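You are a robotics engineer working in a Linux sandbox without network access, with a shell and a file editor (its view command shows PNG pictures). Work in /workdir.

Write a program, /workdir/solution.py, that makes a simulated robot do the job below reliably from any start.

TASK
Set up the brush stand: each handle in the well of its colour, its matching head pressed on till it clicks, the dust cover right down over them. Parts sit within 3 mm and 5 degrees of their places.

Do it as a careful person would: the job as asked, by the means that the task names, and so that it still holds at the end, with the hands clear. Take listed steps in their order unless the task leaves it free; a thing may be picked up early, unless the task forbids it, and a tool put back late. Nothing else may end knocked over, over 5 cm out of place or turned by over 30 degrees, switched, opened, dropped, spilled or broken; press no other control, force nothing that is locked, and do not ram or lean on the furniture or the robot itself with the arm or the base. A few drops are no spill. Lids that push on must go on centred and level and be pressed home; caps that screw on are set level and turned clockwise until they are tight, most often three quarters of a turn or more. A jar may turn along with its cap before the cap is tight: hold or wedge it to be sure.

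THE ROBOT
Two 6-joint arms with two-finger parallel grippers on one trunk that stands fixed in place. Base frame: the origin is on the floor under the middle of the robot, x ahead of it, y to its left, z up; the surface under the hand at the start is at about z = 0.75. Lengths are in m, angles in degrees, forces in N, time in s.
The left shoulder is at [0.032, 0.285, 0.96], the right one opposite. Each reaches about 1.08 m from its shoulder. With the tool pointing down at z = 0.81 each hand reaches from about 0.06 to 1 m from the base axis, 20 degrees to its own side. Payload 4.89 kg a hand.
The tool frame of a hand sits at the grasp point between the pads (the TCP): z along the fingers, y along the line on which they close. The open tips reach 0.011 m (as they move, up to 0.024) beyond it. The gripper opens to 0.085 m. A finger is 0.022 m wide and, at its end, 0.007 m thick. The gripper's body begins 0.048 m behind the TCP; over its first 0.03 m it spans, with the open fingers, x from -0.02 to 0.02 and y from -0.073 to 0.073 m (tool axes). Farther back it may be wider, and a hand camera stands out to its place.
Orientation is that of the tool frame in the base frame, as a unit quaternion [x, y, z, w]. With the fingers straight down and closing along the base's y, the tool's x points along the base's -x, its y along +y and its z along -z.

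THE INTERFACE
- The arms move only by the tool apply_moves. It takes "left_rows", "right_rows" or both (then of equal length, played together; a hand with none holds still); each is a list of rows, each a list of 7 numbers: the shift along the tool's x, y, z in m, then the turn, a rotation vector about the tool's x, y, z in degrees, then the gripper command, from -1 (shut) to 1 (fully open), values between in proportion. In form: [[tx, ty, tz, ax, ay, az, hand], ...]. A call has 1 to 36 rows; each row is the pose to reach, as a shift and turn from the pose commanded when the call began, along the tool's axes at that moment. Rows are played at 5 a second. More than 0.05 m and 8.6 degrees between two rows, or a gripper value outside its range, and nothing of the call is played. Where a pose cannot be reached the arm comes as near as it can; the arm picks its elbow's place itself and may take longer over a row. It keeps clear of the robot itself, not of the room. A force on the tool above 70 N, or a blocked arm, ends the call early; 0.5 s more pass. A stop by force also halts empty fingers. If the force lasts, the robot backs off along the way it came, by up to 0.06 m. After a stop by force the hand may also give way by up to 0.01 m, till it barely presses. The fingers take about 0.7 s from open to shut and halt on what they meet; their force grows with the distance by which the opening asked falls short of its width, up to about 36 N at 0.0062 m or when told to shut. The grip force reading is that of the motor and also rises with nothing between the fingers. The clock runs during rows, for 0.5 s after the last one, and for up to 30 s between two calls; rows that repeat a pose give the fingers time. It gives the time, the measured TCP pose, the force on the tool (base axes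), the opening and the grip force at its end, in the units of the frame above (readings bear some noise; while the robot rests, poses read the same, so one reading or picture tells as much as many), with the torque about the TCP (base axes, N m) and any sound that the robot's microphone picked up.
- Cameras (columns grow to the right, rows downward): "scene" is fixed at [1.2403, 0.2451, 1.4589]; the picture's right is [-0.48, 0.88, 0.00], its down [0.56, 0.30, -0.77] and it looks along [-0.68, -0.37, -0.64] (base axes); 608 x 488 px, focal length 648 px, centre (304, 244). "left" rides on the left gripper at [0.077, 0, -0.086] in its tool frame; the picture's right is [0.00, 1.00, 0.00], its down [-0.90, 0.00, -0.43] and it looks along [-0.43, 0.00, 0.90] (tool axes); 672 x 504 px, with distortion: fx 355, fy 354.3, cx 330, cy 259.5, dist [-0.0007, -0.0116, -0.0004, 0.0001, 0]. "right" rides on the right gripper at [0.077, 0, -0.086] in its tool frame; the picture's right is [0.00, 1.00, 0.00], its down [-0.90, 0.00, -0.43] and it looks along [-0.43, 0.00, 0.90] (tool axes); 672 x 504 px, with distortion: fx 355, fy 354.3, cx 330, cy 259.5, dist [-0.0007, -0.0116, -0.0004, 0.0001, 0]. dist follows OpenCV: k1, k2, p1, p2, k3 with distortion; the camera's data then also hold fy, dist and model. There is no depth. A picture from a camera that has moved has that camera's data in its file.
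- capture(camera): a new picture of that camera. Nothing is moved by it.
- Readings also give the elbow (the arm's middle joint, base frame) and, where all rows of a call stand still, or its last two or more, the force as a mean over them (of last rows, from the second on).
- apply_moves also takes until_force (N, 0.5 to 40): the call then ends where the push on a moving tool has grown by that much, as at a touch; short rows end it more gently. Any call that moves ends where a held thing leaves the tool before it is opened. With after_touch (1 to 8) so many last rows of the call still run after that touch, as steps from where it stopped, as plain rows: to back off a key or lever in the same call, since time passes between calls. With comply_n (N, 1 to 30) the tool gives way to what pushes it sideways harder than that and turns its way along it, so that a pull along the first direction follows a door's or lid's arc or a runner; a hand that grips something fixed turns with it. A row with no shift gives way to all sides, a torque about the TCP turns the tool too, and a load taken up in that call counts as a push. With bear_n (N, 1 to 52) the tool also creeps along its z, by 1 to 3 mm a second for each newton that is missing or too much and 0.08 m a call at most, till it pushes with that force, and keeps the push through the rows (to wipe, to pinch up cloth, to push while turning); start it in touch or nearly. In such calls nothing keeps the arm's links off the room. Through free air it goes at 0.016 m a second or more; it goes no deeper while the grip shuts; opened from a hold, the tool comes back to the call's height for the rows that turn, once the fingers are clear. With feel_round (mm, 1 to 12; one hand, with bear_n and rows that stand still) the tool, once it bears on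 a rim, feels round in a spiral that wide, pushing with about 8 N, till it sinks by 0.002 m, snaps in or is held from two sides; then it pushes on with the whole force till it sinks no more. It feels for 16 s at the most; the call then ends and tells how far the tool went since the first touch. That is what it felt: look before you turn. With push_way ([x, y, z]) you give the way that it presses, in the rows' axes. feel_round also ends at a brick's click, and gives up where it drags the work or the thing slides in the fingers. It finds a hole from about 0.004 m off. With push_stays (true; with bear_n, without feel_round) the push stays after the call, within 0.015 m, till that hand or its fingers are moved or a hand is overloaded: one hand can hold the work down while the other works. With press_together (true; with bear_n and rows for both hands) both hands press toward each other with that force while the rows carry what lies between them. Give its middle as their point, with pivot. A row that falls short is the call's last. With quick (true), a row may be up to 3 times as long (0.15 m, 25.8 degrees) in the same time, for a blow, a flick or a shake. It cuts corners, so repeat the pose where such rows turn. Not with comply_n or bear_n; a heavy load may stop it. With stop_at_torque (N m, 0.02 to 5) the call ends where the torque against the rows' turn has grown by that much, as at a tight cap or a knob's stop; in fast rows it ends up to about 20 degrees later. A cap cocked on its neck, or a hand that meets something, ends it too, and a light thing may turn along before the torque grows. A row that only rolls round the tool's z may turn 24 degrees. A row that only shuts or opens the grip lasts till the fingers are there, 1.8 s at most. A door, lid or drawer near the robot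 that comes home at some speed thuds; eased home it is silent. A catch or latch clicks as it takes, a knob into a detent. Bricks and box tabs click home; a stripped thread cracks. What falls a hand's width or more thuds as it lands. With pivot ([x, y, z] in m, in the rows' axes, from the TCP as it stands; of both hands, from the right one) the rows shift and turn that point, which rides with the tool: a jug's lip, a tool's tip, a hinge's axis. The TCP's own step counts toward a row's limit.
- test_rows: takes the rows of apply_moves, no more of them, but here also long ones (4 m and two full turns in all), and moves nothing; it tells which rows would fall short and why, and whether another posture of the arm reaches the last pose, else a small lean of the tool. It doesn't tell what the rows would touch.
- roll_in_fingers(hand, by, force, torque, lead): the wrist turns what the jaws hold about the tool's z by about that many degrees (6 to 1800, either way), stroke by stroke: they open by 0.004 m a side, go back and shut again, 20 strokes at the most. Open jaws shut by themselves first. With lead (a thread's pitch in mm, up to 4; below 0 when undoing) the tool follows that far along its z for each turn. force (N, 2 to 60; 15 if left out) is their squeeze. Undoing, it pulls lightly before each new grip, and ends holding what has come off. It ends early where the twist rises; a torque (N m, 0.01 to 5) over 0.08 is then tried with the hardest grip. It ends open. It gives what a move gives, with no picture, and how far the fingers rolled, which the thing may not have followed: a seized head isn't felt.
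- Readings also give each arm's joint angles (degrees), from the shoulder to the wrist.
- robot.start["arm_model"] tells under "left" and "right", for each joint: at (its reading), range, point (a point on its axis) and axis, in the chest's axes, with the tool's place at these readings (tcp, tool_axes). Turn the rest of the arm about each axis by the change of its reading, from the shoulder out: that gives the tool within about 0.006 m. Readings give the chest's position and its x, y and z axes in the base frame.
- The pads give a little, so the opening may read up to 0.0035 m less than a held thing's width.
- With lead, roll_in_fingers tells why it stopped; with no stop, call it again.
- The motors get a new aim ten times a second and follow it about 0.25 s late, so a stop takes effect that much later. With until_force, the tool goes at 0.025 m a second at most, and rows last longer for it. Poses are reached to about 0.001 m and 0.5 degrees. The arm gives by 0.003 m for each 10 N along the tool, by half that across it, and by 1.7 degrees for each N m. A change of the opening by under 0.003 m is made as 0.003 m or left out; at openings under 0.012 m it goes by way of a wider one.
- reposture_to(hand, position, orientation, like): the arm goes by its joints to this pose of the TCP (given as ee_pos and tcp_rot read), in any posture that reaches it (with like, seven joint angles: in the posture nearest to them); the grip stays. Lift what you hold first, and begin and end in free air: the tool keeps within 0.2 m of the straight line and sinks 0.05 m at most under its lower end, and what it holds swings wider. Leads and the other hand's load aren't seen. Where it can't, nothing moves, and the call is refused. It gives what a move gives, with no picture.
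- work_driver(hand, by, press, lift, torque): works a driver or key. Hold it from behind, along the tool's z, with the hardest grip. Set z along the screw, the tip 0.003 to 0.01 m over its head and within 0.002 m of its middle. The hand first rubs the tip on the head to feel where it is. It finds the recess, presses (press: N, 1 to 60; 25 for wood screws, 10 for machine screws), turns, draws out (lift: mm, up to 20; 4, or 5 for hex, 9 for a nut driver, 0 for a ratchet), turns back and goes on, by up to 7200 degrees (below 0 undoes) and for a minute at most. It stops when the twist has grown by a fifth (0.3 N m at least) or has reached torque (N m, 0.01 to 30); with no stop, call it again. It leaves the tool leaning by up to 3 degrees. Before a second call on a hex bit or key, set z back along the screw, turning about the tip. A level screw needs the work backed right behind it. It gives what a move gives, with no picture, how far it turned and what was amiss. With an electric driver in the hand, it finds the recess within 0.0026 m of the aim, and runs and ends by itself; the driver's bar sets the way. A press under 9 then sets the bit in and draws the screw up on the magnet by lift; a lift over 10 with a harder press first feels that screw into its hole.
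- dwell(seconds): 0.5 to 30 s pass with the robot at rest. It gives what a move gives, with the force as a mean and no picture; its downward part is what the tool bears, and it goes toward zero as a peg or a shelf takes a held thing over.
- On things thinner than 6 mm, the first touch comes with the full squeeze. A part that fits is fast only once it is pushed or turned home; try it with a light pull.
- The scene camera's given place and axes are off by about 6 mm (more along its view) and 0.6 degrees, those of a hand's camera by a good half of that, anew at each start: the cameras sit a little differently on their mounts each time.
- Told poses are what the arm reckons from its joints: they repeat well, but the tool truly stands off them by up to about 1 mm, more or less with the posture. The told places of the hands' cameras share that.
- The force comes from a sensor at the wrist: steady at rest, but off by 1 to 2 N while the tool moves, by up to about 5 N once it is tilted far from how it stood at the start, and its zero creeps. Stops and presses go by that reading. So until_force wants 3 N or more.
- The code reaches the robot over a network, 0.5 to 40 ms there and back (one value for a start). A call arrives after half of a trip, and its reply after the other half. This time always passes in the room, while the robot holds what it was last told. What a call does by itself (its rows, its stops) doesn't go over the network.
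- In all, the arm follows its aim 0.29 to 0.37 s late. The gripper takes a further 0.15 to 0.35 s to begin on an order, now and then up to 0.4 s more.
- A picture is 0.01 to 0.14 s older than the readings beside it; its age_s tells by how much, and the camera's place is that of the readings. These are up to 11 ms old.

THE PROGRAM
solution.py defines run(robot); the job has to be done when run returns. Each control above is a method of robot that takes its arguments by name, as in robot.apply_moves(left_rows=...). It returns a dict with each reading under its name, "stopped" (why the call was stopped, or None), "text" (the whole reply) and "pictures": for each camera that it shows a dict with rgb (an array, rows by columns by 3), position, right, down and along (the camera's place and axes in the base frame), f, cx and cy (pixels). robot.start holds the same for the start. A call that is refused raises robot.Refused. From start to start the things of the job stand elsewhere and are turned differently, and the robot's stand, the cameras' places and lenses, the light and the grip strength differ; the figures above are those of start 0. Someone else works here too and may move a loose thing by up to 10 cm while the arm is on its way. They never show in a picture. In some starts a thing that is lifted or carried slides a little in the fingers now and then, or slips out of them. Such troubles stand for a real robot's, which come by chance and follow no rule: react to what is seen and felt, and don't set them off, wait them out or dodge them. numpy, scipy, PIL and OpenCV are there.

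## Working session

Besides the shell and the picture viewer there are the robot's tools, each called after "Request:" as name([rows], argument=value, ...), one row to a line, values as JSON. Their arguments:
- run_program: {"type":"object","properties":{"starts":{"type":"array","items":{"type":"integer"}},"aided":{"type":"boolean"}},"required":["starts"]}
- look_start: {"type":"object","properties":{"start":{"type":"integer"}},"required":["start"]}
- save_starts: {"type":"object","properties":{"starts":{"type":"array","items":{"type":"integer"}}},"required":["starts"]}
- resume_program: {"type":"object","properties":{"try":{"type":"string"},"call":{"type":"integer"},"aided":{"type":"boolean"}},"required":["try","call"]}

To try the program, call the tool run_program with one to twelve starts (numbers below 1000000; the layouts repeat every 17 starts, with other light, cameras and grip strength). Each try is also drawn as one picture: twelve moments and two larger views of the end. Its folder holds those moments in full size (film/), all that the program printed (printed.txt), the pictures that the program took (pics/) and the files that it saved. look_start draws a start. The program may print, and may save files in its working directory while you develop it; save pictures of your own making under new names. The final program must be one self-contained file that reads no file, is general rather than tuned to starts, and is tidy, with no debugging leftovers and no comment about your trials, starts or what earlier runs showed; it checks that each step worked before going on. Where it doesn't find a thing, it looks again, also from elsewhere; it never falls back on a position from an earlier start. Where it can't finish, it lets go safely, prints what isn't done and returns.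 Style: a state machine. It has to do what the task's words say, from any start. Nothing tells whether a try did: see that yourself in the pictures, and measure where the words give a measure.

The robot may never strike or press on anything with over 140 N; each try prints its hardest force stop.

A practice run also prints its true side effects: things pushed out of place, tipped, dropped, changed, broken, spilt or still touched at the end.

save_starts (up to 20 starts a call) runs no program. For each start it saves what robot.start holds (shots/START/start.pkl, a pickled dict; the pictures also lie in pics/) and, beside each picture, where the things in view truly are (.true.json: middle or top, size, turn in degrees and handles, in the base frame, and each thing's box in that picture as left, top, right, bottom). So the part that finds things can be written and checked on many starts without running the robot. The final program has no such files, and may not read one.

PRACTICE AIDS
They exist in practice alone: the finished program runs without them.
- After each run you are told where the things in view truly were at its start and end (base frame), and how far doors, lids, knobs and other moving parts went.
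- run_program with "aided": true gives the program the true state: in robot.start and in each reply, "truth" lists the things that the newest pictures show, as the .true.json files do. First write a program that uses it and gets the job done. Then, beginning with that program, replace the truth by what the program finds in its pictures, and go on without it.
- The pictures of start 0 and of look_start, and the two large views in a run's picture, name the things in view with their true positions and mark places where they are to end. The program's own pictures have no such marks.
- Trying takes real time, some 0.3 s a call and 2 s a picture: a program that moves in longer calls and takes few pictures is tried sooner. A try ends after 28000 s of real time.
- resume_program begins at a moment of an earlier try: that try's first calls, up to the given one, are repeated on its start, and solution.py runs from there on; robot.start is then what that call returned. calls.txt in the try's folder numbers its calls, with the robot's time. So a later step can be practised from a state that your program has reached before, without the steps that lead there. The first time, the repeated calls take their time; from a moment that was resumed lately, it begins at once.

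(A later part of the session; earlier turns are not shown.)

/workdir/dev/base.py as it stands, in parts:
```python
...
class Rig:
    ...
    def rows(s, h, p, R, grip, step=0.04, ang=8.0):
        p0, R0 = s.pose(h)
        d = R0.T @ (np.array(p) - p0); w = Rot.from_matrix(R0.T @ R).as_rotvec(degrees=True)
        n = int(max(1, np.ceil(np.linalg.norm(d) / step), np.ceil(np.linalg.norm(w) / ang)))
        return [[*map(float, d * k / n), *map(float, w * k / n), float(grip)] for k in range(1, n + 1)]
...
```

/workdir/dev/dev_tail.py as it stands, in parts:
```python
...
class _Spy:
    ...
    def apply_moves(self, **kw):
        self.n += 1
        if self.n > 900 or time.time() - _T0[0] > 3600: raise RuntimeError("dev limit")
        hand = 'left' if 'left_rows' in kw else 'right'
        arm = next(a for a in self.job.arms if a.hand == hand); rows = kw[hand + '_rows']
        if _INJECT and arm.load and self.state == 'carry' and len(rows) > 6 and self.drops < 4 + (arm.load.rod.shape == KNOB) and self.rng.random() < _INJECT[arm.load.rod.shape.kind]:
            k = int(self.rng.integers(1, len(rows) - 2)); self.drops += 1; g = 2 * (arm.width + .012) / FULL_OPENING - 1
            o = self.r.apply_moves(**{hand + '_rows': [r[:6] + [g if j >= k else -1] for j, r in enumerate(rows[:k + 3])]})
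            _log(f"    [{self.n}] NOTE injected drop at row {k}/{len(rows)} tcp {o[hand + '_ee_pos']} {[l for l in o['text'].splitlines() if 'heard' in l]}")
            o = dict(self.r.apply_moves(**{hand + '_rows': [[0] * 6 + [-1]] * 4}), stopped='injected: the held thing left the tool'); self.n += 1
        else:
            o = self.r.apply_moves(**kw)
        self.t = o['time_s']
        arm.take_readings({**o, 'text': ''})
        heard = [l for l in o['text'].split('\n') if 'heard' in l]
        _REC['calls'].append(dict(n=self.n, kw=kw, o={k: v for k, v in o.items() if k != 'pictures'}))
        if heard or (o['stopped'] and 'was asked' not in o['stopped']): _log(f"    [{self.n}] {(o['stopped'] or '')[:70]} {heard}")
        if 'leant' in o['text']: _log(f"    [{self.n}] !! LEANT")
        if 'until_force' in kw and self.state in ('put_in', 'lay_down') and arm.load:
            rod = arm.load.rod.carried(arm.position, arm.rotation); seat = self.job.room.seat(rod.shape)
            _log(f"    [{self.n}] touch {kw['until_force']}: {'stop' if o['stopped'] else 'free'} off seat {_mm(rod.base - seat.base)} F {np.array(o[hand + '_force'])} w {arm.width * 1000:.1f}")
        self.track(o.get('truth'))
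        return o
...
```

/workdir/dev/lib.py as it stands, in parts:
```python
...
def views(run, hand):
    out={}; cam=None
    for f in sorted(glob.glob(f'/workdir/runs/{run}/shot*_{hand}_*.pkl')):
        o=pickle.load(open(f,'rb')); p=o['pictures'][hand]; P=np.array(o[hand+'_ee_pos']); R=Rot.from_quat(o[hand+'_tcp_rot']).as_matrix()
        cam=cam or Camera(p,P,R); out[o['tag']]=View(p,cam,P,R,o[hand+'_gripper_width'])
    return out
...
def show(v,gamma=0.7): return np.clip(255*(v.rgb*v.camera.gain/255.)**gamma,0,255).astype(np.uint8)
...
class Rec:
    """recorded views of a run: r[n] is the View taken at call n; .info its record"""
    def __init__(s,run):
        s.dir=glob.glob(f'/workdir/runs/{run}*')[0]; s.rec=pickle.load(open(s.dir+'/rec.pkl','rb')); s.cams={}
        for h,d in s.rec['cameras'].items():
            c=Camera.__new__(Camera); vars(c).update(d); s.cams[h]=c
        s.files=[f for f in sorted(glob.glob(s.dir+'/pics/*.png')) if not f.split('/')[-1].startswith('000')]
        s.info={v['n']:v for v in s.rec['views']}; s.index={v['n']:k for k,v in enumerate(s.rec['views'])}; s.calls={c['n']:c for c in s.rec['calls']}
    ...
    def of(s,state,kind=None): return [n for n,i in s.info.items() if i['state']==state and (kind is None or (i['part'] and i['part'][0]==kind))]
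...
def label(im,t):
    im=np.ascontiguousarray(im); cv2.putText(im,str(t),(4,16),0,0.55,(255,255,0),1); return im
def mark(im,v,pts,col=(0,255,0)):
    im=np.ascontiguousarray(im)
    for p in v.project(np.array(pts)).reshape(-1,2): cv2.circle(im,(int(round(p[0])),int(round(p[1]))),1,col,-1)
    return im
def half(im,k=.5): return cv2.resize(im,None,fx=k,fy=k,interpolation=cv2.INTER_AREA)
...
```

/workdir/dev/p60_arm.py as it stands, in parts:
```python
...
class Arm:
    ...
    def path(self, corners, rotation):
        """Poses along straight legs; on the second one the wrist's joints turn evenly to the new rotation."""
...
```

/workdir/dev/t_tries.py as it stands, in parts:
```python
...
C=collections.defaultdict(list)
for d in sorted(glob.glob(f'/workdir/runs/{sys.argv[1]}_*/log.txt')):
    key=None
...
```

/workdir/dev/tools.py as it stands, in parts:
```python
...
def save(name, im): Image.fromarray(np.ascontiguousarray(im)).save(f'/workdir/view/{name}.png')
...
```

Request:
run_program(starts=[2001,2002,2003,2004])

```text
start 2001: the program ran to its end; ended at 530 s after 242 calls; force stops 0; side effects: none; picture: runs/019_start2001/film.png
truly, at the start (base frame, m): brush stand middle [0.89, -0.021, 0.771], turned -91.0 degrees; brush handle middle [0.843, 0.227, 0.801], turned 86.0 degrees; brush handle middle [0.852, 0.353, 0.801], turned 86.0 degrees; brush handle middle [0.84, 0.186, 0.801], turned 86.0 degrees; brush handle middle [0.846, 0.269, 0.801], turned 86.0 degrees; brush handle middle [0.849, 0.311, 0.801], turned 86.0 degrees; dust cover middle [0.936, 0.263, 0.843], turned 86.0 degrees; powder brush head middle [0.859, -0.224, 0.788], turned 98.0 degrees; blusher brush head middle [0.827, -0.342, 0.766], turned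 -143.0 degrees; contour brush head middle [0.865, -0.266, 0.782], turned 98.0 degrees; blending brush head middle [0.853, -0.183, 0.781], turned 98.0 degrees; shader brush head middle [0.871, -0.308, 0.778], turned 98.0 degrees; brush head board middle [0.865, -0.266, 0.758], turned -82.0 degrees
truly, at the end (base frame, m): brush stand middle [0.89, -0.021, 0.771], turned -91.0 degrees; brush handle middle [0.891, 0.055, 0.805], turned 56.0 degrees; brush handle middle [0.891, 0.017, 0.805], turned 86.0 degrees; brush handle middle [0.89, -0.021, 0.805], turned 57.0 degrees; brush handle middle [0.889, -0.059, 0.805], turned 84.0 degrees; brush handle middle [0.888, -0.097, 0.805], turned 85.0 degrees; dust cover middle [0.89, -0.022, 0.847], turned 89.0 degrees; powder brush head middle [0.892, 0.055, 0.87], turned 82.0 degrees; blusher brush head middle [0.891, 0.017, 0.868], turned -161.0 degrees; contour brush head middle [0.89, -0.021, 0.864], turned 70.0 degrees; blending brush head middle [0.889, -0.059, 0.864], turned 98.0 degrees; shader brush head middle [0.888, -0.097, 0.86], turned 48.0 degrees
truly, parts that move: top desk drawer slides from 0 (shut) to 343 (open) mm: 0 at the start, 0 to 0 on the way, 0 at the end; pencil drawer slides from 0 (shut) to 190 (open) mm: 68 at the start, 68 to 68 on the way, 68 at the end; spray bottle trigger turns from 0 (shut) to 20 (open) degrees: -0 at the start, -0 to -0 on the way, -0 at the end
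The brush stand is set up.

start 2002: the program ran to its end; ended at 540 s after 242 calls; force stops 0; side effects: none; picture: runs/019_start2002/film.png
truly, at the start (base frame, m): brush stand middle [0.783, -0.062, 0.771], turned -93.0 degrees; brush handle middle [0.691, 0.168, 0.801], turned 83.0 degrees; brush handle middle [0.705, 0.293, 0.801], turned 83.0 degrees; brush handle middle [0.686, 0.126, 0.801], turned 83.0 degrees; brush handle middle [0.696, 0.209, 0.801], turned 83.0 degrees; brush handle middle [0.7, 0.251, 0.801], turned 83.0 degrees; dust cover middle [0.785, 0.199, 0.843], turned 83.0 degrees; powder brush head middle [0.668, -0.289, 0.788], turned 83.0 degrees; blusher brush head middle [0.653, -0.414, 0.785], turned 83.0 degrees; contour brush head middle [0.663, -0.331, 0.782], turned 83.0 degrees; blending brush head middle [0.722, -0.2, 0.757], turned 19.0 degrees; shader brush head middle [0.729, -0.335, 0.757], turned 149.0 degrees; brush head board middle [0.663, -0.331, 0.758], turned -97.0 degrees; handle board middle [0.745, 0.204, 0.765], turned -97.0 degrees; brush pot middle [0.915, -0.225, 0.798], turned -90.0 degrees
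truly, at the end (base frame, m): brush stand middle [0.783, -0.062, 0.771], turned -93.0 degrees; brush handle middle [0.788, 0.013, 0.805], turned 81.0 degrees; brush handle middle [0.785, -0.024, 0.805], turned 83.0 degrees; brush handle middle [0.782, -0.063, 0.805], turned 82.0 degrees; brush handle middle [0.78, -0.1, 0.805], turned 91.0 degrees; brush handle middle [0.779, -0.138, 0.805], turned 91.0 degrees; dust cover middle [0.783, -0.062, 0.847], turned 87.0 degrees; powder brush head middle [0.788, 0.013, 0.87], turned 74.0 degrees; blusher brush head middle [0.785, -0.024, 0.867], turned 105.0 degrees; contour brush head middle [0.782, -0.063, 0.865], turned 74.0 degrees; blending brush head middle [0.78, -0.1, 0.864], turned 154.0 degrees; shader brush head middle [0.779, -0.138, 0.86], turned 165.0 degrees; brush head board middle [0.663, -0.331, 0.758], turned -97.0 degrees; pencil drawer middle [0.65, -0.609, 0.691], slid to 0.068 (shut 0.0, open 0.19); eyebrow pencil cap middle [0.755, -0.623, 0.755], turned 54.0 degrees
truly, parts that move: pencil drawer slides from 0 (shut) to 190 (open) mm: 68 at the start, 68 to 68 on the way, 68 at the end
The brush stand is set up.

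start 2003: the program ran to its end; ended at 554 s after 253 calls; force stops 0; side effects: none; picture: runs/019_start2003/film.png
truly, at the start (base frame, m): brush stand middle [0.832, -0.09, 0.771], turned -25.0 degrees; brush handle middle [0.789, 0.135, 0.801], turned 94.0 degrees; brush handle middle [0.779, 0.26, 0.801], turned 94.0 degrees; brush handle middle [0.792, 0.093, 0.801], turned 94.0 degrees; brush handle middle [0.786, 0.176, 0.801], turned 94.0 degrees; brush handle middle [0.782, 0.218, 0.801], turned 94.0 degrees; dust cover middle [0.875, 0.183, 0.843], turned 94.0 degrees; powder brush head middle [0.807, -0.274, 0.788], turned 74.0 degrees; blusher brush head middle [0.823, -0.464, 0.76], turned 137.0 degrees; contour brush head middle [0.795, -0.315, 0.782], turned 74.0 degrees; blending brush head middle [0.818, -0.234, 0.781], turned 74.0 degrees; shader brush head middle [0.782, -0.391, 0.765], turned -160.0 degrees; brush head board middle [0.795, -0.315, 0.758], turned -106.0 degrees
truly, at the end (base frame, m): brush stand middle [0.832, -0.09, 0.771], turned -25.0 degrees; brush handle middle [0.764, -0.058, 0.805], turned 143.0 degrees; brush handle middle [0.798, -0.074, 0.805], turned 163.0 degrees; brush handle middle [0.832, -0.09, 0.805], turned 149.0 degrees; brush handle middle [0.867, -0.106, 0.805], turned 157.0 degrees; brush handle middle [0.901, -0.123, 0.805], turned 60.0 degrees; dust cover middle [0.832, -0.09, 0.847], turned 155.0 degrees; powder brush head middle [0.764, -0.058, 0.87], turned 121.0 degrees; blusher brush head middle [0.798, -0.074, 0.867], turned -4.0 degrees; contour brush head middle [0.832, -0.09, 0.864], turned 138.0 degrees; blending brush head middle [0.867, -0.107, 0.864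], turned 158.0 degrees; shader brush head middle [0.901, -0.123, 0.861], turned -24.0 degrees
truly, parts that move: top desk drawer slides from 0 (shut) to 343 (open) mm: 0 at the start, 0 to 0 on the way, 0 at the end; pencil drawer slides from 0 (shut) to 190 (open) mm: 68 at the start, 68 to 68 on the way, 68 at the end
The brush stand is set up.

start 2004: the program ran to its end; ended at 565 s after 259 calls; force stops 0; side effects: none; picture: runs/019_start2004/film.png
truly, at the start (base frame, m): brush stand middle [0.881, -0.139, 0.771], turned -89.0 degrees; brush handle middle [0.788, 0.108, 0.801], turned 107.0 degrees; brush handle middle [0.752, 0.228, 0.801], turned 107.0 degrees; brush handle middle [0.8, 0.067, 0.801], turned 107.0 degrees; brush handle middle [0.776, 0.148, 0.801], turned 107.0 degrees; brush handle middle [0.764, 0.188, 0.801], turned 107.0 degrees; dust cover middle [0.862, 0.174, 0.843], turned 107.0 degrees; powder brush head middle [0.808, -0.312, 0.768], turned -152.0 degrees; blusher brush head middle [0.797, -0.485, 0.785], turned 70.0 degrees; contour brush head middle [0.825, -0.406, 0.782], turned 70.0 degrees; blending brush head middle [0.785, -0.26, 0.757], turned 112.0 degrees; shader brush head middle [0.811, -0.445, 0.778], turned 70.0 degrees; handle board middle [0.824, 0.162, 0.765], turned -73.0 degrees; brush head board middle [0.825, -0.406, 0.758], turned -110.0 degrees
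truly, at the end (base frame, m): brush stand middle [0.881, -0.139, 0.771], turned -89.0 degrees; brush handle middle [0.88, -0.064, 0.805], turned 77.0 degrees; brush handle middle [0.881, -0.102, 0.805], turned 108.0 degrees; brush handle middle [0.881, -0.14, 0.805], turned 79.0 degrees; brush handle middle [0.882, -0.177, 0.805], turned 87.0 degrees; brush handle middle [0.883, -0.215, 0.805], turned 86.0 degrees; dust cover middle [0.881, -0.139, 0.847], turned 91.0 degrees; powder brush head middle [0.88, -0.064, 0.87], turned -174.0 degrees; blusher brush head middle [0.881, -0.102, 0.868], turned 104.0 degrees; contour brush head middle [0.882, -0.14, 0.865], turned 70.0 degrees; blending brush head middle [0.882, -0.177, 0.863], turned 154.0 degrees; shader brush head middle [0.883, -0.215, 0.861], turned 90.0 degrees
truly, parts that move: spray bottle trigger turns from 0 (shut) to 20 (open) degrees: -0 at the start, -0 to -0 on the way, -0 at the end; pencil drawer slides from 0 (shut) to 190 (open) mm: 68 at the start, 68 to 68 on the way, 68 at the end; top desk drawer slides from 0 (shut) to 343 (open) mm: 0 at the start, 0 to 0 on the way, 0 at the end
The brush stand is set up.
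```

View /workdir/runs/019_start2003/film.png

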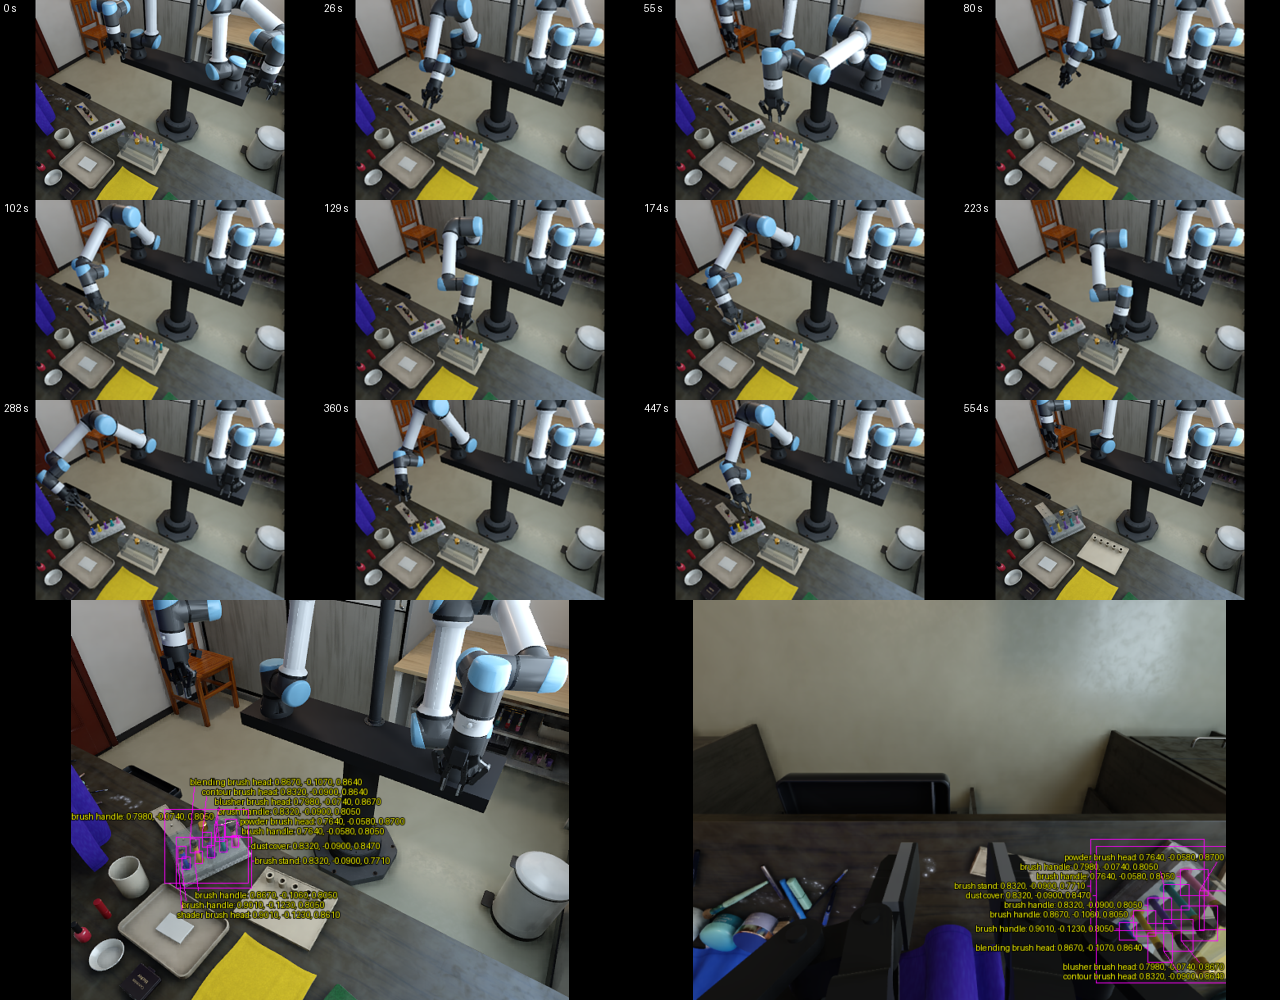

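```bash
cd /workdir; cp solution.py /workdir/dev/final_019.py.txt; ls runs/019_start2003; cd dev; python3 t_drop.py 2>&1 | grep -v "^018" | cut -c1-250 | head -40
```

```text
calls.txt
film
film.png
pics
printed.txt
solution.py
011_start4 54 blue handle row 19/27 from [0.616, 0.402, 0.866] at [0.726, 0.061, 0.946] v [0.04, -0.11, -0.0] end [0.722, 0.072, 0.946] dt 4.3
      [([0.684, 0.058, 0.762], 39.0), ([0.853, -0.541, 0.008], -171.0), ([0.899, -0.964, 0.007], -131.0), ([0.885, -0.981, 0.007], -131.0)]
011_start6 211 yellow head row 5/28 from [0.785, -0.024, 0.802] at [0.802, -0.023, 0.82] v [0.02, 0.0, 0.02] end [0.8, -0.024, 0.817] dt 1.4
      [([0.793, -0.006, 0.757], 11.0)]
012_start12 215 blue head row 9/21 from [0.853, -0.307, 0.808] at [0.798, -0.131, 0.808] v [-0.03, 0.1, 0.0] end [0.802, -0.146, 0.807] dt 2.3
      [([0.79, -0.199, 0.757], 83.0)]
016_start23 102 blue handle row 13/23 from [0.782, 0.299, 0.867] at [0.823, 0.042, 0.881] v [0.02, -0.11, -0.0] end [0.82, 0.057, 0.881] dt 3.2
      [([0.827, 0.074, 0.757], 7.0)]
016_start307 328 yellow head row 4/34 from [0.79, -0.083, 0.802] at [0.794, -0.082, 0.822] v [0.01, 0.0, -0.0] end [0.793, -0.083, 0.822] dt 1.2
      [([0.786, -0.116, 0.757], 173.0)]
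016_start307 354 blue head row 5/17 from [0.746, -0.292, 0.801] at [0.755, -0.211, 0.816] v [0.01, 0.1, -0.0] end [0.754, -0.23, 0.816] dt 1.5
      [([0.782, -0.273, 0.765], -2.0)]
017_start1010 102 blue handle row 12/26 from [0.696, 0.142, 0.868] at [0.738, -0.095, 0.882] v [0.02, -0.11, -0.0] end [0.737, -0.084, 0.882] dt 3.0
      [([0.763, -0.055, 0.757], 52.0)]
017_start1012 159 yellow head row 5/20 from [0.796, -0.233, 0.808] at [0.784, -0.133, 0.808] v [-0.01, 0.1, 0.0] end [0.784, -0.143, 0.807] dt 1.5
      [([0.73, -0.16, 0.757], 168.0), ([0.146, -0.683, 0.007], 139.0)]
017_start307 298 dust cover row 4/33 from [0.859, 0.214, 0.958] at [0.846, 0.173, 0.998] v [-0.03, -0.1, 0.0] end [0.851, 0.192, 0.997] dt 1.3
      [([0.868, 0.222, 0.843], 89.0)]
Traceback (most recent call last):
  File "/workdir/dev/t_drop.py", line 10, in <module>
    k=int(re.search(r'row (\d+)',c['o']['stopped']).group(1)); W=P+rows[:,:3]@R.T
          ^^^^^^^^^^^^^^^^^^^^^^^^^^^^^^^^^^^^^^^^^^^^^^^
AttributeError: 'NoneType' object has no attribute 'group'
```

```bash
cd /workdir/dev && python3 - <<'E'
from lib import *
ims=[]
for run in ('018_start1015','018_start1021'):
    r=Rec(run); ns=r.of('locate'); 
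    print(run, ns[-12:])
    for n in ns[-3:]:
        v=r[n]; ims.append(label(show(v),f'{run[-4:]} {n}'))
    i=v.info; print({k:(x[0].round(3).tolist(),x[1].round(2).tolist()) for k,x in i['rods'].items() if k[0]=='handle'}, i['cover'], i['stand'][:2], {k:c.round(3).tolist() for k,c in i['cups'].items()})
save('a',half(np.vstack([np.hstack(ims[:3]),np.hstack(ims[3:])]),.7))
E
```

```text
018_start1015 [178, 180, 182, 184, 186, 188, 190, 192, 194, 196, 198, 200]
{('handle', 'purple'): ([0.869, 0.144, 0.757], [1.0, -0.08, 0.02])} (array([0.94, 0.26, 0.93]), np.float64(86.30412877722678)) (array([ 0.89, -0.02,  0.79]), np.float64(88.9047005288467)) {'blue': [0.849, 0.311, 0.758], 'yellow': [0.846, 0.269, 0.759], 'purple': [0.84, 0.186, 0.759], 'teal': [0.852, 0.353, 0.759], 'pink': [0.843, 0.228, 0.759]}
018_start1021 [310, 312, 314, 316, 318, 320, 322, 324, 326, 328, 330, 332]
{('handle', 'blue'): ([0.826, 0.115, 0.765], [-0.07, 1.0, -0.0])} (array([0.87, 0.22, 0.93]), np.float64(88.54691342544889)) (array([ 0.9 , -0.11,  0.79]), np.float64(277.6820365211988)) {'blue': [0.778, 0.266, 0.759], 'yellow': [0.776, 0.224, 0.759], 'purple': [0.774, 0.14, 0.759], 'teal': [0.778, 0.308, 0.759], 'pink': [0.776, 0.182, 0.758]}
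```

View /workdir/view/a.png

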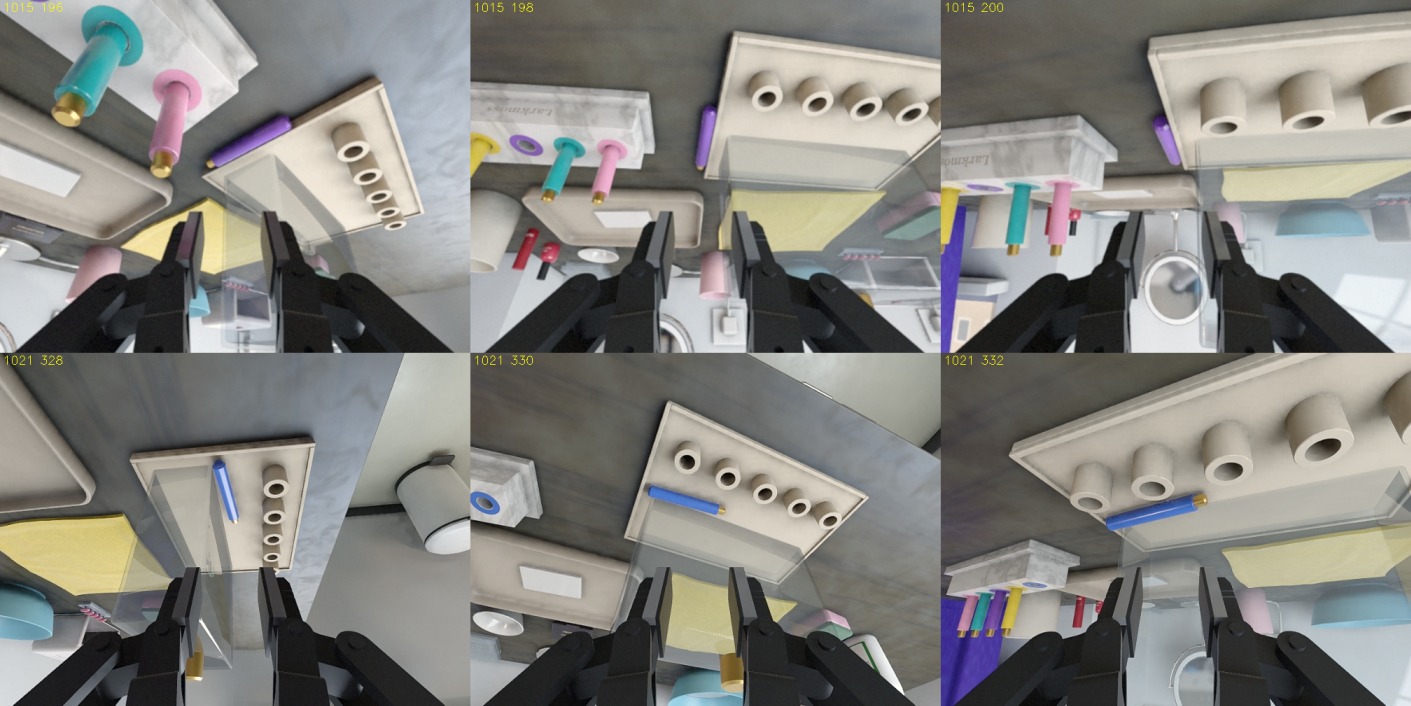

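```bash
cd /workdir/dev && cat t_mc.py; cat > t_carry.py <<'E'
from lib import *
import os,re
rows_out=[]
for d in sorted(glob.glob('/workdir/runs/'+sys.argv[1]+'*')):
    if not os.path.exists(d+'/rec.pkl'): continue
    r=Rec(os.path.basename(d)); L=[l for l in open(d+'/log.txt') if l.startswith('[')]
    st=[(int(l[1:l.index(']')]),l.split()[2],' '.join(l.split()[3:-1])) for l in L]
    out=[]
    for (n0,s,part),(n1,_,_) in zip(st,st[1:]):
        if s!='carry': continue
        W=[]
        for n in range(n0+1,n1+1):
            if n not in r.calls: continue
            c=r.calls[n]; hand='left' if 'left_rows' in c['kw'] else 'right'; rows=np.array(c['kw'][hand+'_rows'])
            o0=r.calls[max(k for k in r.calls if k<n)]['o']; P=np.array(o0[hand+'_ee_pos']); R=Rot.from_quat(o0[hand+'_tcp_rot']).as_matrix()
            W+=list(P+rows[:,:3]@R.T)
        if len(W)<3: continue
        W=np.array(W); front=min(W[0,0],W[-1,0])
        out.append(f"{part.split()[0][:2]}{part.split()[1][1]}:{len(W)},{(W[:,2].mean()-.75)*100:.0f}/{(W[:,2].max()-.75)*100:.0f},{(W[:,0].min()-front)*100:.0f}")
    print(os.path.basename(d)[4:],' '.join(out))
E
python3 t_carry.py 017; python3 t_carry.py 016
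```

```text
from t_plan import *
from multiprocessing import Pool
def one(k):
    rng=np.random.default_rng(k); n=k%17; room=room_of(n)
    for c in COLOURS:
        room.seated[HANDLES[c]]=np.zeros(3); room.rods.pop(HANDLES[c])
    sh=HEADS[COLOURS[rng.integers(5)]]
    for c in COLOURS:
        if HEADS[c]==sh or rng.random()<.7 or not room.rods[HEADS[c]].upright: room.rods.pop(HEADS[c])
    things=room.things(sh); where=['board','on','stand'][k%3]
    rise=np.arcsin((sh.tuft_radius-sh.radius)/(sh.length-sh.tuft_radius))
    for _ in range(3000):
        slab=room.stand if where=='stand' else room.board
        c=slab.at(rng.uniform(-.15,.15),rng.uniform(-.07,.07)); yaw=rng.uniform(0,360) if rng.random()<.5 else slab.yaw+180*rng.integers(2)+rng.normal(0,10)
        ax=heading(yaw)*np.cos(rise)+UP*np.sin(rise); base=c-ax*.02; base[2]=.75+sh.radius+(.008 if where=='on' else 0)
        rod=Rod(sh,base,ax); s=np.linspace(.004,sh.length-sh.tuft_radius,9); rr=np.linspace(sh.radius,sh.tuft_radius,9)
        if where=='on':
            q=(rod.at(s)-room.board.centre); 
            if np.abs(q@heading(room.board.yaw)).max()>.1 or np.abs(q@heading(room.board.yaw+90)).max()>.022: continue
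            d=(distances(things,rod.at(s)+.0008*UP)-rr).min()
            if d>-.0003: break
        else:
            d=(distances(things,rod.at(s))-rr).min()
            if -.0003<d<.002: break
    else: return None
    room.rods[sh]=rod
    gs=[plan_grasp(h,room,rod,()) for h in MIRROR]; gs=[g for g in gs if g]
    g=min(gs,key=lambda g:g.cost) if gs else None
    diag=[]
    if not g:
        G=shifting_grasps(rod)
        for name,sol in [('all',room.solids(sh)+room.bounds()),('nobound',room.solids(sh)),('table',room.solids(sh)[:2])]:
            cnt=0
            for h in MIRROR:
                for w,gap in {(x.width,x.gap) for x in G}:
                    A=[x for x in G if (x.width,x.gap)==(w,gap)]
                    cnt+=np.isfinite(visit_costs(h,sol,w,gap,np.array([x.position for x in A]),np.array([x.rotation for x in A]),.025)).sum()
            diag.append(int(cnt))
        diag.append(rod.base[:2].round(2).tolist())
    q=rod.at(.02)-slab.centre; f=np.sign(heading(slab.yaw+90)[0])
    return where,(('roll' if min(plan_rolling(h,room,rod)[0] for h in MIRROR)<np.inf else 'none') if not g else 'final' if g.final else 'ends' if g.width>.03 else 'shift'),n,sh.colour,round(q@heading(slab.yaw)*1000),round(f*q@heading(slab.yaw+90)*1000),round(wrap(yaw-slab.yaw)),*diag
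if __name__=='__main__':
    out=[o for o in Pool(2).map(one,range(int(sys.argv[1]))) if o]
    print(sorted(Counter(o[:2] for o in out).items()))
    for o in out:
        if o[1]=='none': print(o)
start1001 pua:13,13/13,0 pia:12,13/13,0 yea:22,13/13,0 bla:25,13/13,0 tea:22,13/13,0 ble:21,11/15,0 pue:22,11/15,0 tee:29,10/15,-0 pie:23,10/14,0 yee:36,7/14,-1 duo:34,27/35,-11
start1002 pua:17,13/13,0 pia:19,13/13,0 yea:26,13/13,0 bla:29,13/13,0 tea:26,13/13,0 yee:25,10/15,0 pue:19,13/15,0 tee:25,12/14,-0 pie:20,10/15,0 ble:33,8/14,-1 duo:30,28/35,-6
start1003 pua:13,13/13,0 pia:14,13/13,0 yea:21,13/13,0 bla:25,13/13,0 tea:22,13/13,0 ble:19,12/15,0 yee:22,9/15,0 pue:21,12/15,0 tee:26,11/15,-0 pie:23,9/15,0 duo:31,29/35,-12
start1005 pua:16,13/13,0 pia:18,13/13,0 yea:24,13/13,0 bla:28,13/13,0 tea:28,13/13,0 ble:33,13/14,0 pue:21,12/15,0 tee:36,10/14,-0 pie:23,9/15,0 yee:35,8/14,-0 duo:28,26/35,-2
start1007 pua:14,13/13,0 pia:16,13/13,0 yea:22,13/13,0 bla:26,13/13,0 tea:22,13/13,0 ble:21,11/15,0 pue:23,11/15,-0 tee:28,11/15,0 pie:24,9/15,0 yee:28,12/14,-0 duo:30,29/35,-12
start1008 pua:13,13/13,0 pia:14,13/13,0 yea:21,13/13,0 bla:25,13/13,0 tea:22,13/13,0 ble:21,12/15,-0 yee:30,8/15,-2 pue:22,12/15,-0 tee:28,12/15,0 pie:24,9/15,-1 duo:29,28/35,-9 duo:31,29/35,-14
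start1010 pua:15,13/13,0 pia:16,13/13,0 yea:23,13/13,0 bla:26,13/13,0 tea:24,13/13,0 bla:33,12/12,0 ble:40,9/14,-9 yee:28,10/15,0 pue:18,13/15,0 pie:19,10/15,0 tee:34,8/14,0 duo:32,28/35,-12
start1011 pua:13,13/13,0 pia:11,13/13,0 yea:21,13/13,0 bla:25,13/13,0 tea:22,13/13,0 ble:21,13/15,-0 yee:28,9/15,0 pue:22,12/15,0 tee:44,10/15,-3 pie:24,9/15,0 duo:22,33/35,0
start1012 pua:12,13/13,0 pia:20,13/13,0 yea:14,13/13,0 bla:17,13/13,0 tea:24,13/13,0 ble:27,12/15,-0 yee:20,10/15,-2
start307 pua:16,13/13,0 pia:24,13/13,0 yea:20,13/13,0 bla:22,13/13,0 tea:28,13/13,0 pue:18,13/15,-0 tee:20,12/15,0 pie:16,11/15,0 yee:37,7/14,-0 ble:40,9/14,-3 duo:33,28/35,-12 duo:34,28/35,-12
start100 pua:13,13/13,0 pia:12,13/13,0 yea:22,13/13,0 bla:25,13/13,0 tea:22,13/13,0 ble:20,11/15,-0 pue:22,11/15,0 tee:29,10/15,-0 pie:23,10/14,0 yee:39,8/14,-7 duo:34,27/34,-11 duo:33,27/34,-11
start20 pua:18,13/13,0 pia:26,13/13,0 yea:23,13/13,0 bla:27,13/13,-1 tea:31,13/13,-3 yee:25,9/15,0 pue:17,12/15,0 tee:19,12/15,-0 ble:41,11/14,-2 pie:16,11/15,0 duo:31,27/34,-2
start205 pua:16,13/13,0 pia:24,13/13,0 yea:20,13/13,0 bla:22,13/13,0 tea:28,13/13,0 yee:35,8/14,0 pue:18,13/15,0 tee:20,12/15,0 pie:16,11/15,0 ble:40,9/14,-3 duo:33,28/34,-12
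start23 pua:12,13/13,0 pia:13,13/13,0 yea:20,13/13,0 bla:23,13/13,0 tea:20,13/13,0 bla:35,9/12,0 tee:27,12/15,0 ble:37,13/15,0 pue:30,12/15,0 pie:23,9/15,0 yee:37,7/14,-1 duo:25,28/34,-5
start307 pua:16,13/13,0 pia:24,13/13,0 yea:20,13/13,0 bla:22,13/13,0 tea:28,13/13,0 pue:18,13/15,0 tee:20,12/15,-0 pie:16,11/15,0 yee:36,9/14,0 yee:37,9/14,0 yee:37,7/14,0 yee:37,7/14,0 yee:34,8/14,0 yee:32,9/14,0 ble:37,9/14,0 duo:34,28/34,-12
start31 pua:15,13/13,0 pia:14,13/13,0 yea:23,18/19,-0 tea:25,18/19,-0 bla:26,18/19,0 bla:22,17/18,0 ble:36,12/14,0 yee:30,10/15,-2 pue:25,12/15,-3 tee:51,9/14,-15 pie:21,10/15,-8 duo:27,33/34,-4
```

```bash
cd /workdir/dev && for s in 1020 1016 1013 1017; do echo == $s; grep -n -A16 "injected drop" ../runs/018_start$s/log.txt | tail -17 | cut -c1-170 | grep -v "touch\|stand change"; done; python3 - <<'E'
from lib import *
ims=[]
r=Rec('018_start1020'); ns=r.of('survey'); last=[n for n in ns if n>max(r.of('take'))]; print(last[:30])
t=r[last[0]].info['truth']['blusher brush head']; print(t, r[last[0]].info['stand'])
for n in last[:3]:
    v=r[n]; ims.append(label(mark(show(v),v,[t['centre']]),n))
r=Rec('018_start1016'); ns=[n for n in r.info if n>max(r.of('take'))+2]; print(ns[:12],[r.info[n]['state'] for n in ns[:12]])
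for n in ns[:2]+ns[3:4]:
    v=r[n]; ims.append(label(show(v),n))
save('a',half(np.vstack([np.hstack(ims[:3]),np.hstack(ims[3:])]),.7))
E
```

```text
== 1020
--
153:    [347] NOTE injected drop at row 28/34 tcp [0.8595, -0.0906, 1.0469] ['heard: thud']
154-    [348] injected: the held thing left the tool []
155-    [348] TRUE in hand: tool [  80.2 -173.   196.3] world [  26.2  -36.6 -269.9] tilt 148 (thought 43)
156-    [348] !! Trouble: the teal head slipped out of the fingers
157-[348] t=662 recover teal head r
158-[349] t=664 survey teal head r
159-    [399] !! Trouble: not in sight: teal head
160-[399] t=737 recover teal head r
161-[399] t=737 survey teal head r
162-    [449] !! Trouble: not in sight: teal head
163-[449] t=810 recover teal head r
164-[449] t=810 survey teal head r
165-    [499] !! Trouble: not in sight: teal head
166-[499] t=884 give_up teal head r
167-end calls 500 pics 201 t=888 real 1239 cpu 43
== 1016
199:    [402] NOTE injected drop at row 10/28 tcp [0.7058, -0.0223, 0.9801] []
200-    [403] injected: the held thing left the tool []
201-    [403] TRUE in hand: tool [-2.  51.8 50.1] world [ 18.3  56.9 -40.3] tilt 22 (thought 1) yaw -6.0
202-    [403] TRUE MOVED powder brush head: by [ 4. -1.  0.] to [0.791, 0.013, 0.87] yaw 125.0->125.0 tilt 0->4 tcp [0.706, -0.022, 0.98]
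203-    [403] !! Trouble: the dust cover slipped out of the fingers
204-[403] t=804 recover dust cover r
205-[404] t=806 survey dust cover r
206-    saw dust cover err [27.6 -8.8 -6.5] tilt 0/22 yaw 80.4/80.0
207-[408] t=812 inspect dust cover r
208-    [414] !! Trouble: the pink head is not in its place
209-[414] t=820 recover dust cover r
210-[414] t=820 survey dust cover r
211-    [464] !! Trouble: not in sight: pink head
212-[464] t=896 recover dust cover r
213-[464] t=896 survey dust cover r
214-    [514] !! Trouble: not in sight: pink head
215-[514] t=971 recover dust cover r
== 1013
24:    [70] NOTE injected drop at row 4/11 tcp [0.6727, 0.0289, 0.881] []
25-    [71] injected: the held thing left the tool ['heard: thud, thud']
26-    [71] TRUE in hand: tool [1052.2  -15.1  337.6] world [-545.1 -452.7 -848. ] tilt 90 (thought 3)
27-    [71] !! Trouble: the pink handle slipped out of the fingers
28-[71] t=127 recover pink handle r
29-    [72] TRUE MOVED handle#pink: by [-362. -171.    0.] to [-0.23, -0.591, 0.007] yaw -155.0->25.0 tilt 90->90 tcp [0.673, 0.029, 0.881]
30-[72] t=129 survey pink handle r
31-    [73] TRUE MOVED handle#pink: by [-67. -32.   0.] to [-0.297, -0.623, 0.007] yaw 25.0->25.0 tilt 90->90 tcp [0.572, -0.044, 0.9]
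32-    [122] !! Trouble: not in sight: pink handle
33-[122] t=204 recover pink handle r
34-[122] t=204 survey pink handle r
35-    [172] !! Trouble: not in sight: pink handle
36-[172] t=280 recover pink handle r
37-[172] t=280 survey pink handle r
38-    [222] !! Trouble: not in sight: pink handle
39-[222] t=355 recover pink handle r
40-[222] t=355 survey pink handle r
== 1017
61:    [137] NOTE injected drop at row 7/35 tcp [0.7069, 0.1637, 0.8998] ['heard: thud, thud']
62-    [138] injected: the held thing left the tool ['heard: thud']
63-    [138] TRUE in hand: tool [-814.7  -13.   699.4] world [-376.8  500.7 -872. ] tilt 90 (thought 80)
64-    [138] !! Trouble: the teal handle slipped out of the fingers
65-[138] t=239 recover teal handle r
66-    [139] TRUE MOVED handle#teal: by [-60. 189.   0.] to [0.282, 0.858, 0.007] yaw 108.0->108.0 tilt 90->90 tcp [0.707, 0.164, 0.9]
67-[139] t=241 survey teal handle r
68-    [140] TRUE MOVED handle#teal: by [-4. 12.  0.] to [0.278, 0.87, 0.007] yaw 108.0->108.0 tilt 90->90 tcp [0.638, 0.059, 0.9]
69-    [189] !! Trouble: not in sight: teal handle
70-[189] t=316 recover teal handle r
71-[189] t=316 survey teal handle r
72-    [239] !! Trouble: not in sight: teal handle
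73-[239] t=389 recover teal handle r
74-[239] t=389 survey teal handle r
75-    [289] !! Trouble: not in sight: teal handle
76-[289] t=463 give_up teal handle r
77-end calls 290 pics 126 t=467 real 706 cpu 29
[351, 353, 355, 357, 359, 361, 363, 365, 367, 369, 371, 373, 375, 377, 379, 382, 384, 386, 389, 391, 393, 395, 397, 399, 401, 403, 405, 407, 409, 411]
{'tilt': 148, 'yaw': 5.0, 'name': 'blusher brush head', 'centre': [0.902, -0.136, 0.775], 'size': [0.025, 0.025, 0.055], 'foot_top_z': [0.744, 0.807]} (array([ 0.85, -0.13,  0.79]), np.float64(88.69210151590158), ('blue', 'yellow', 'purple', 'teal', 'pink'))
[406, 408, 410, 412, 414, 416, 418, 420, 422, 424, 426, 428] ['survey', 'survey', 'inspect', 'inspect', 'inspect', 'survey', 'survey', 'survey', 'survey', 'survey', 'survey', 'survey']
```

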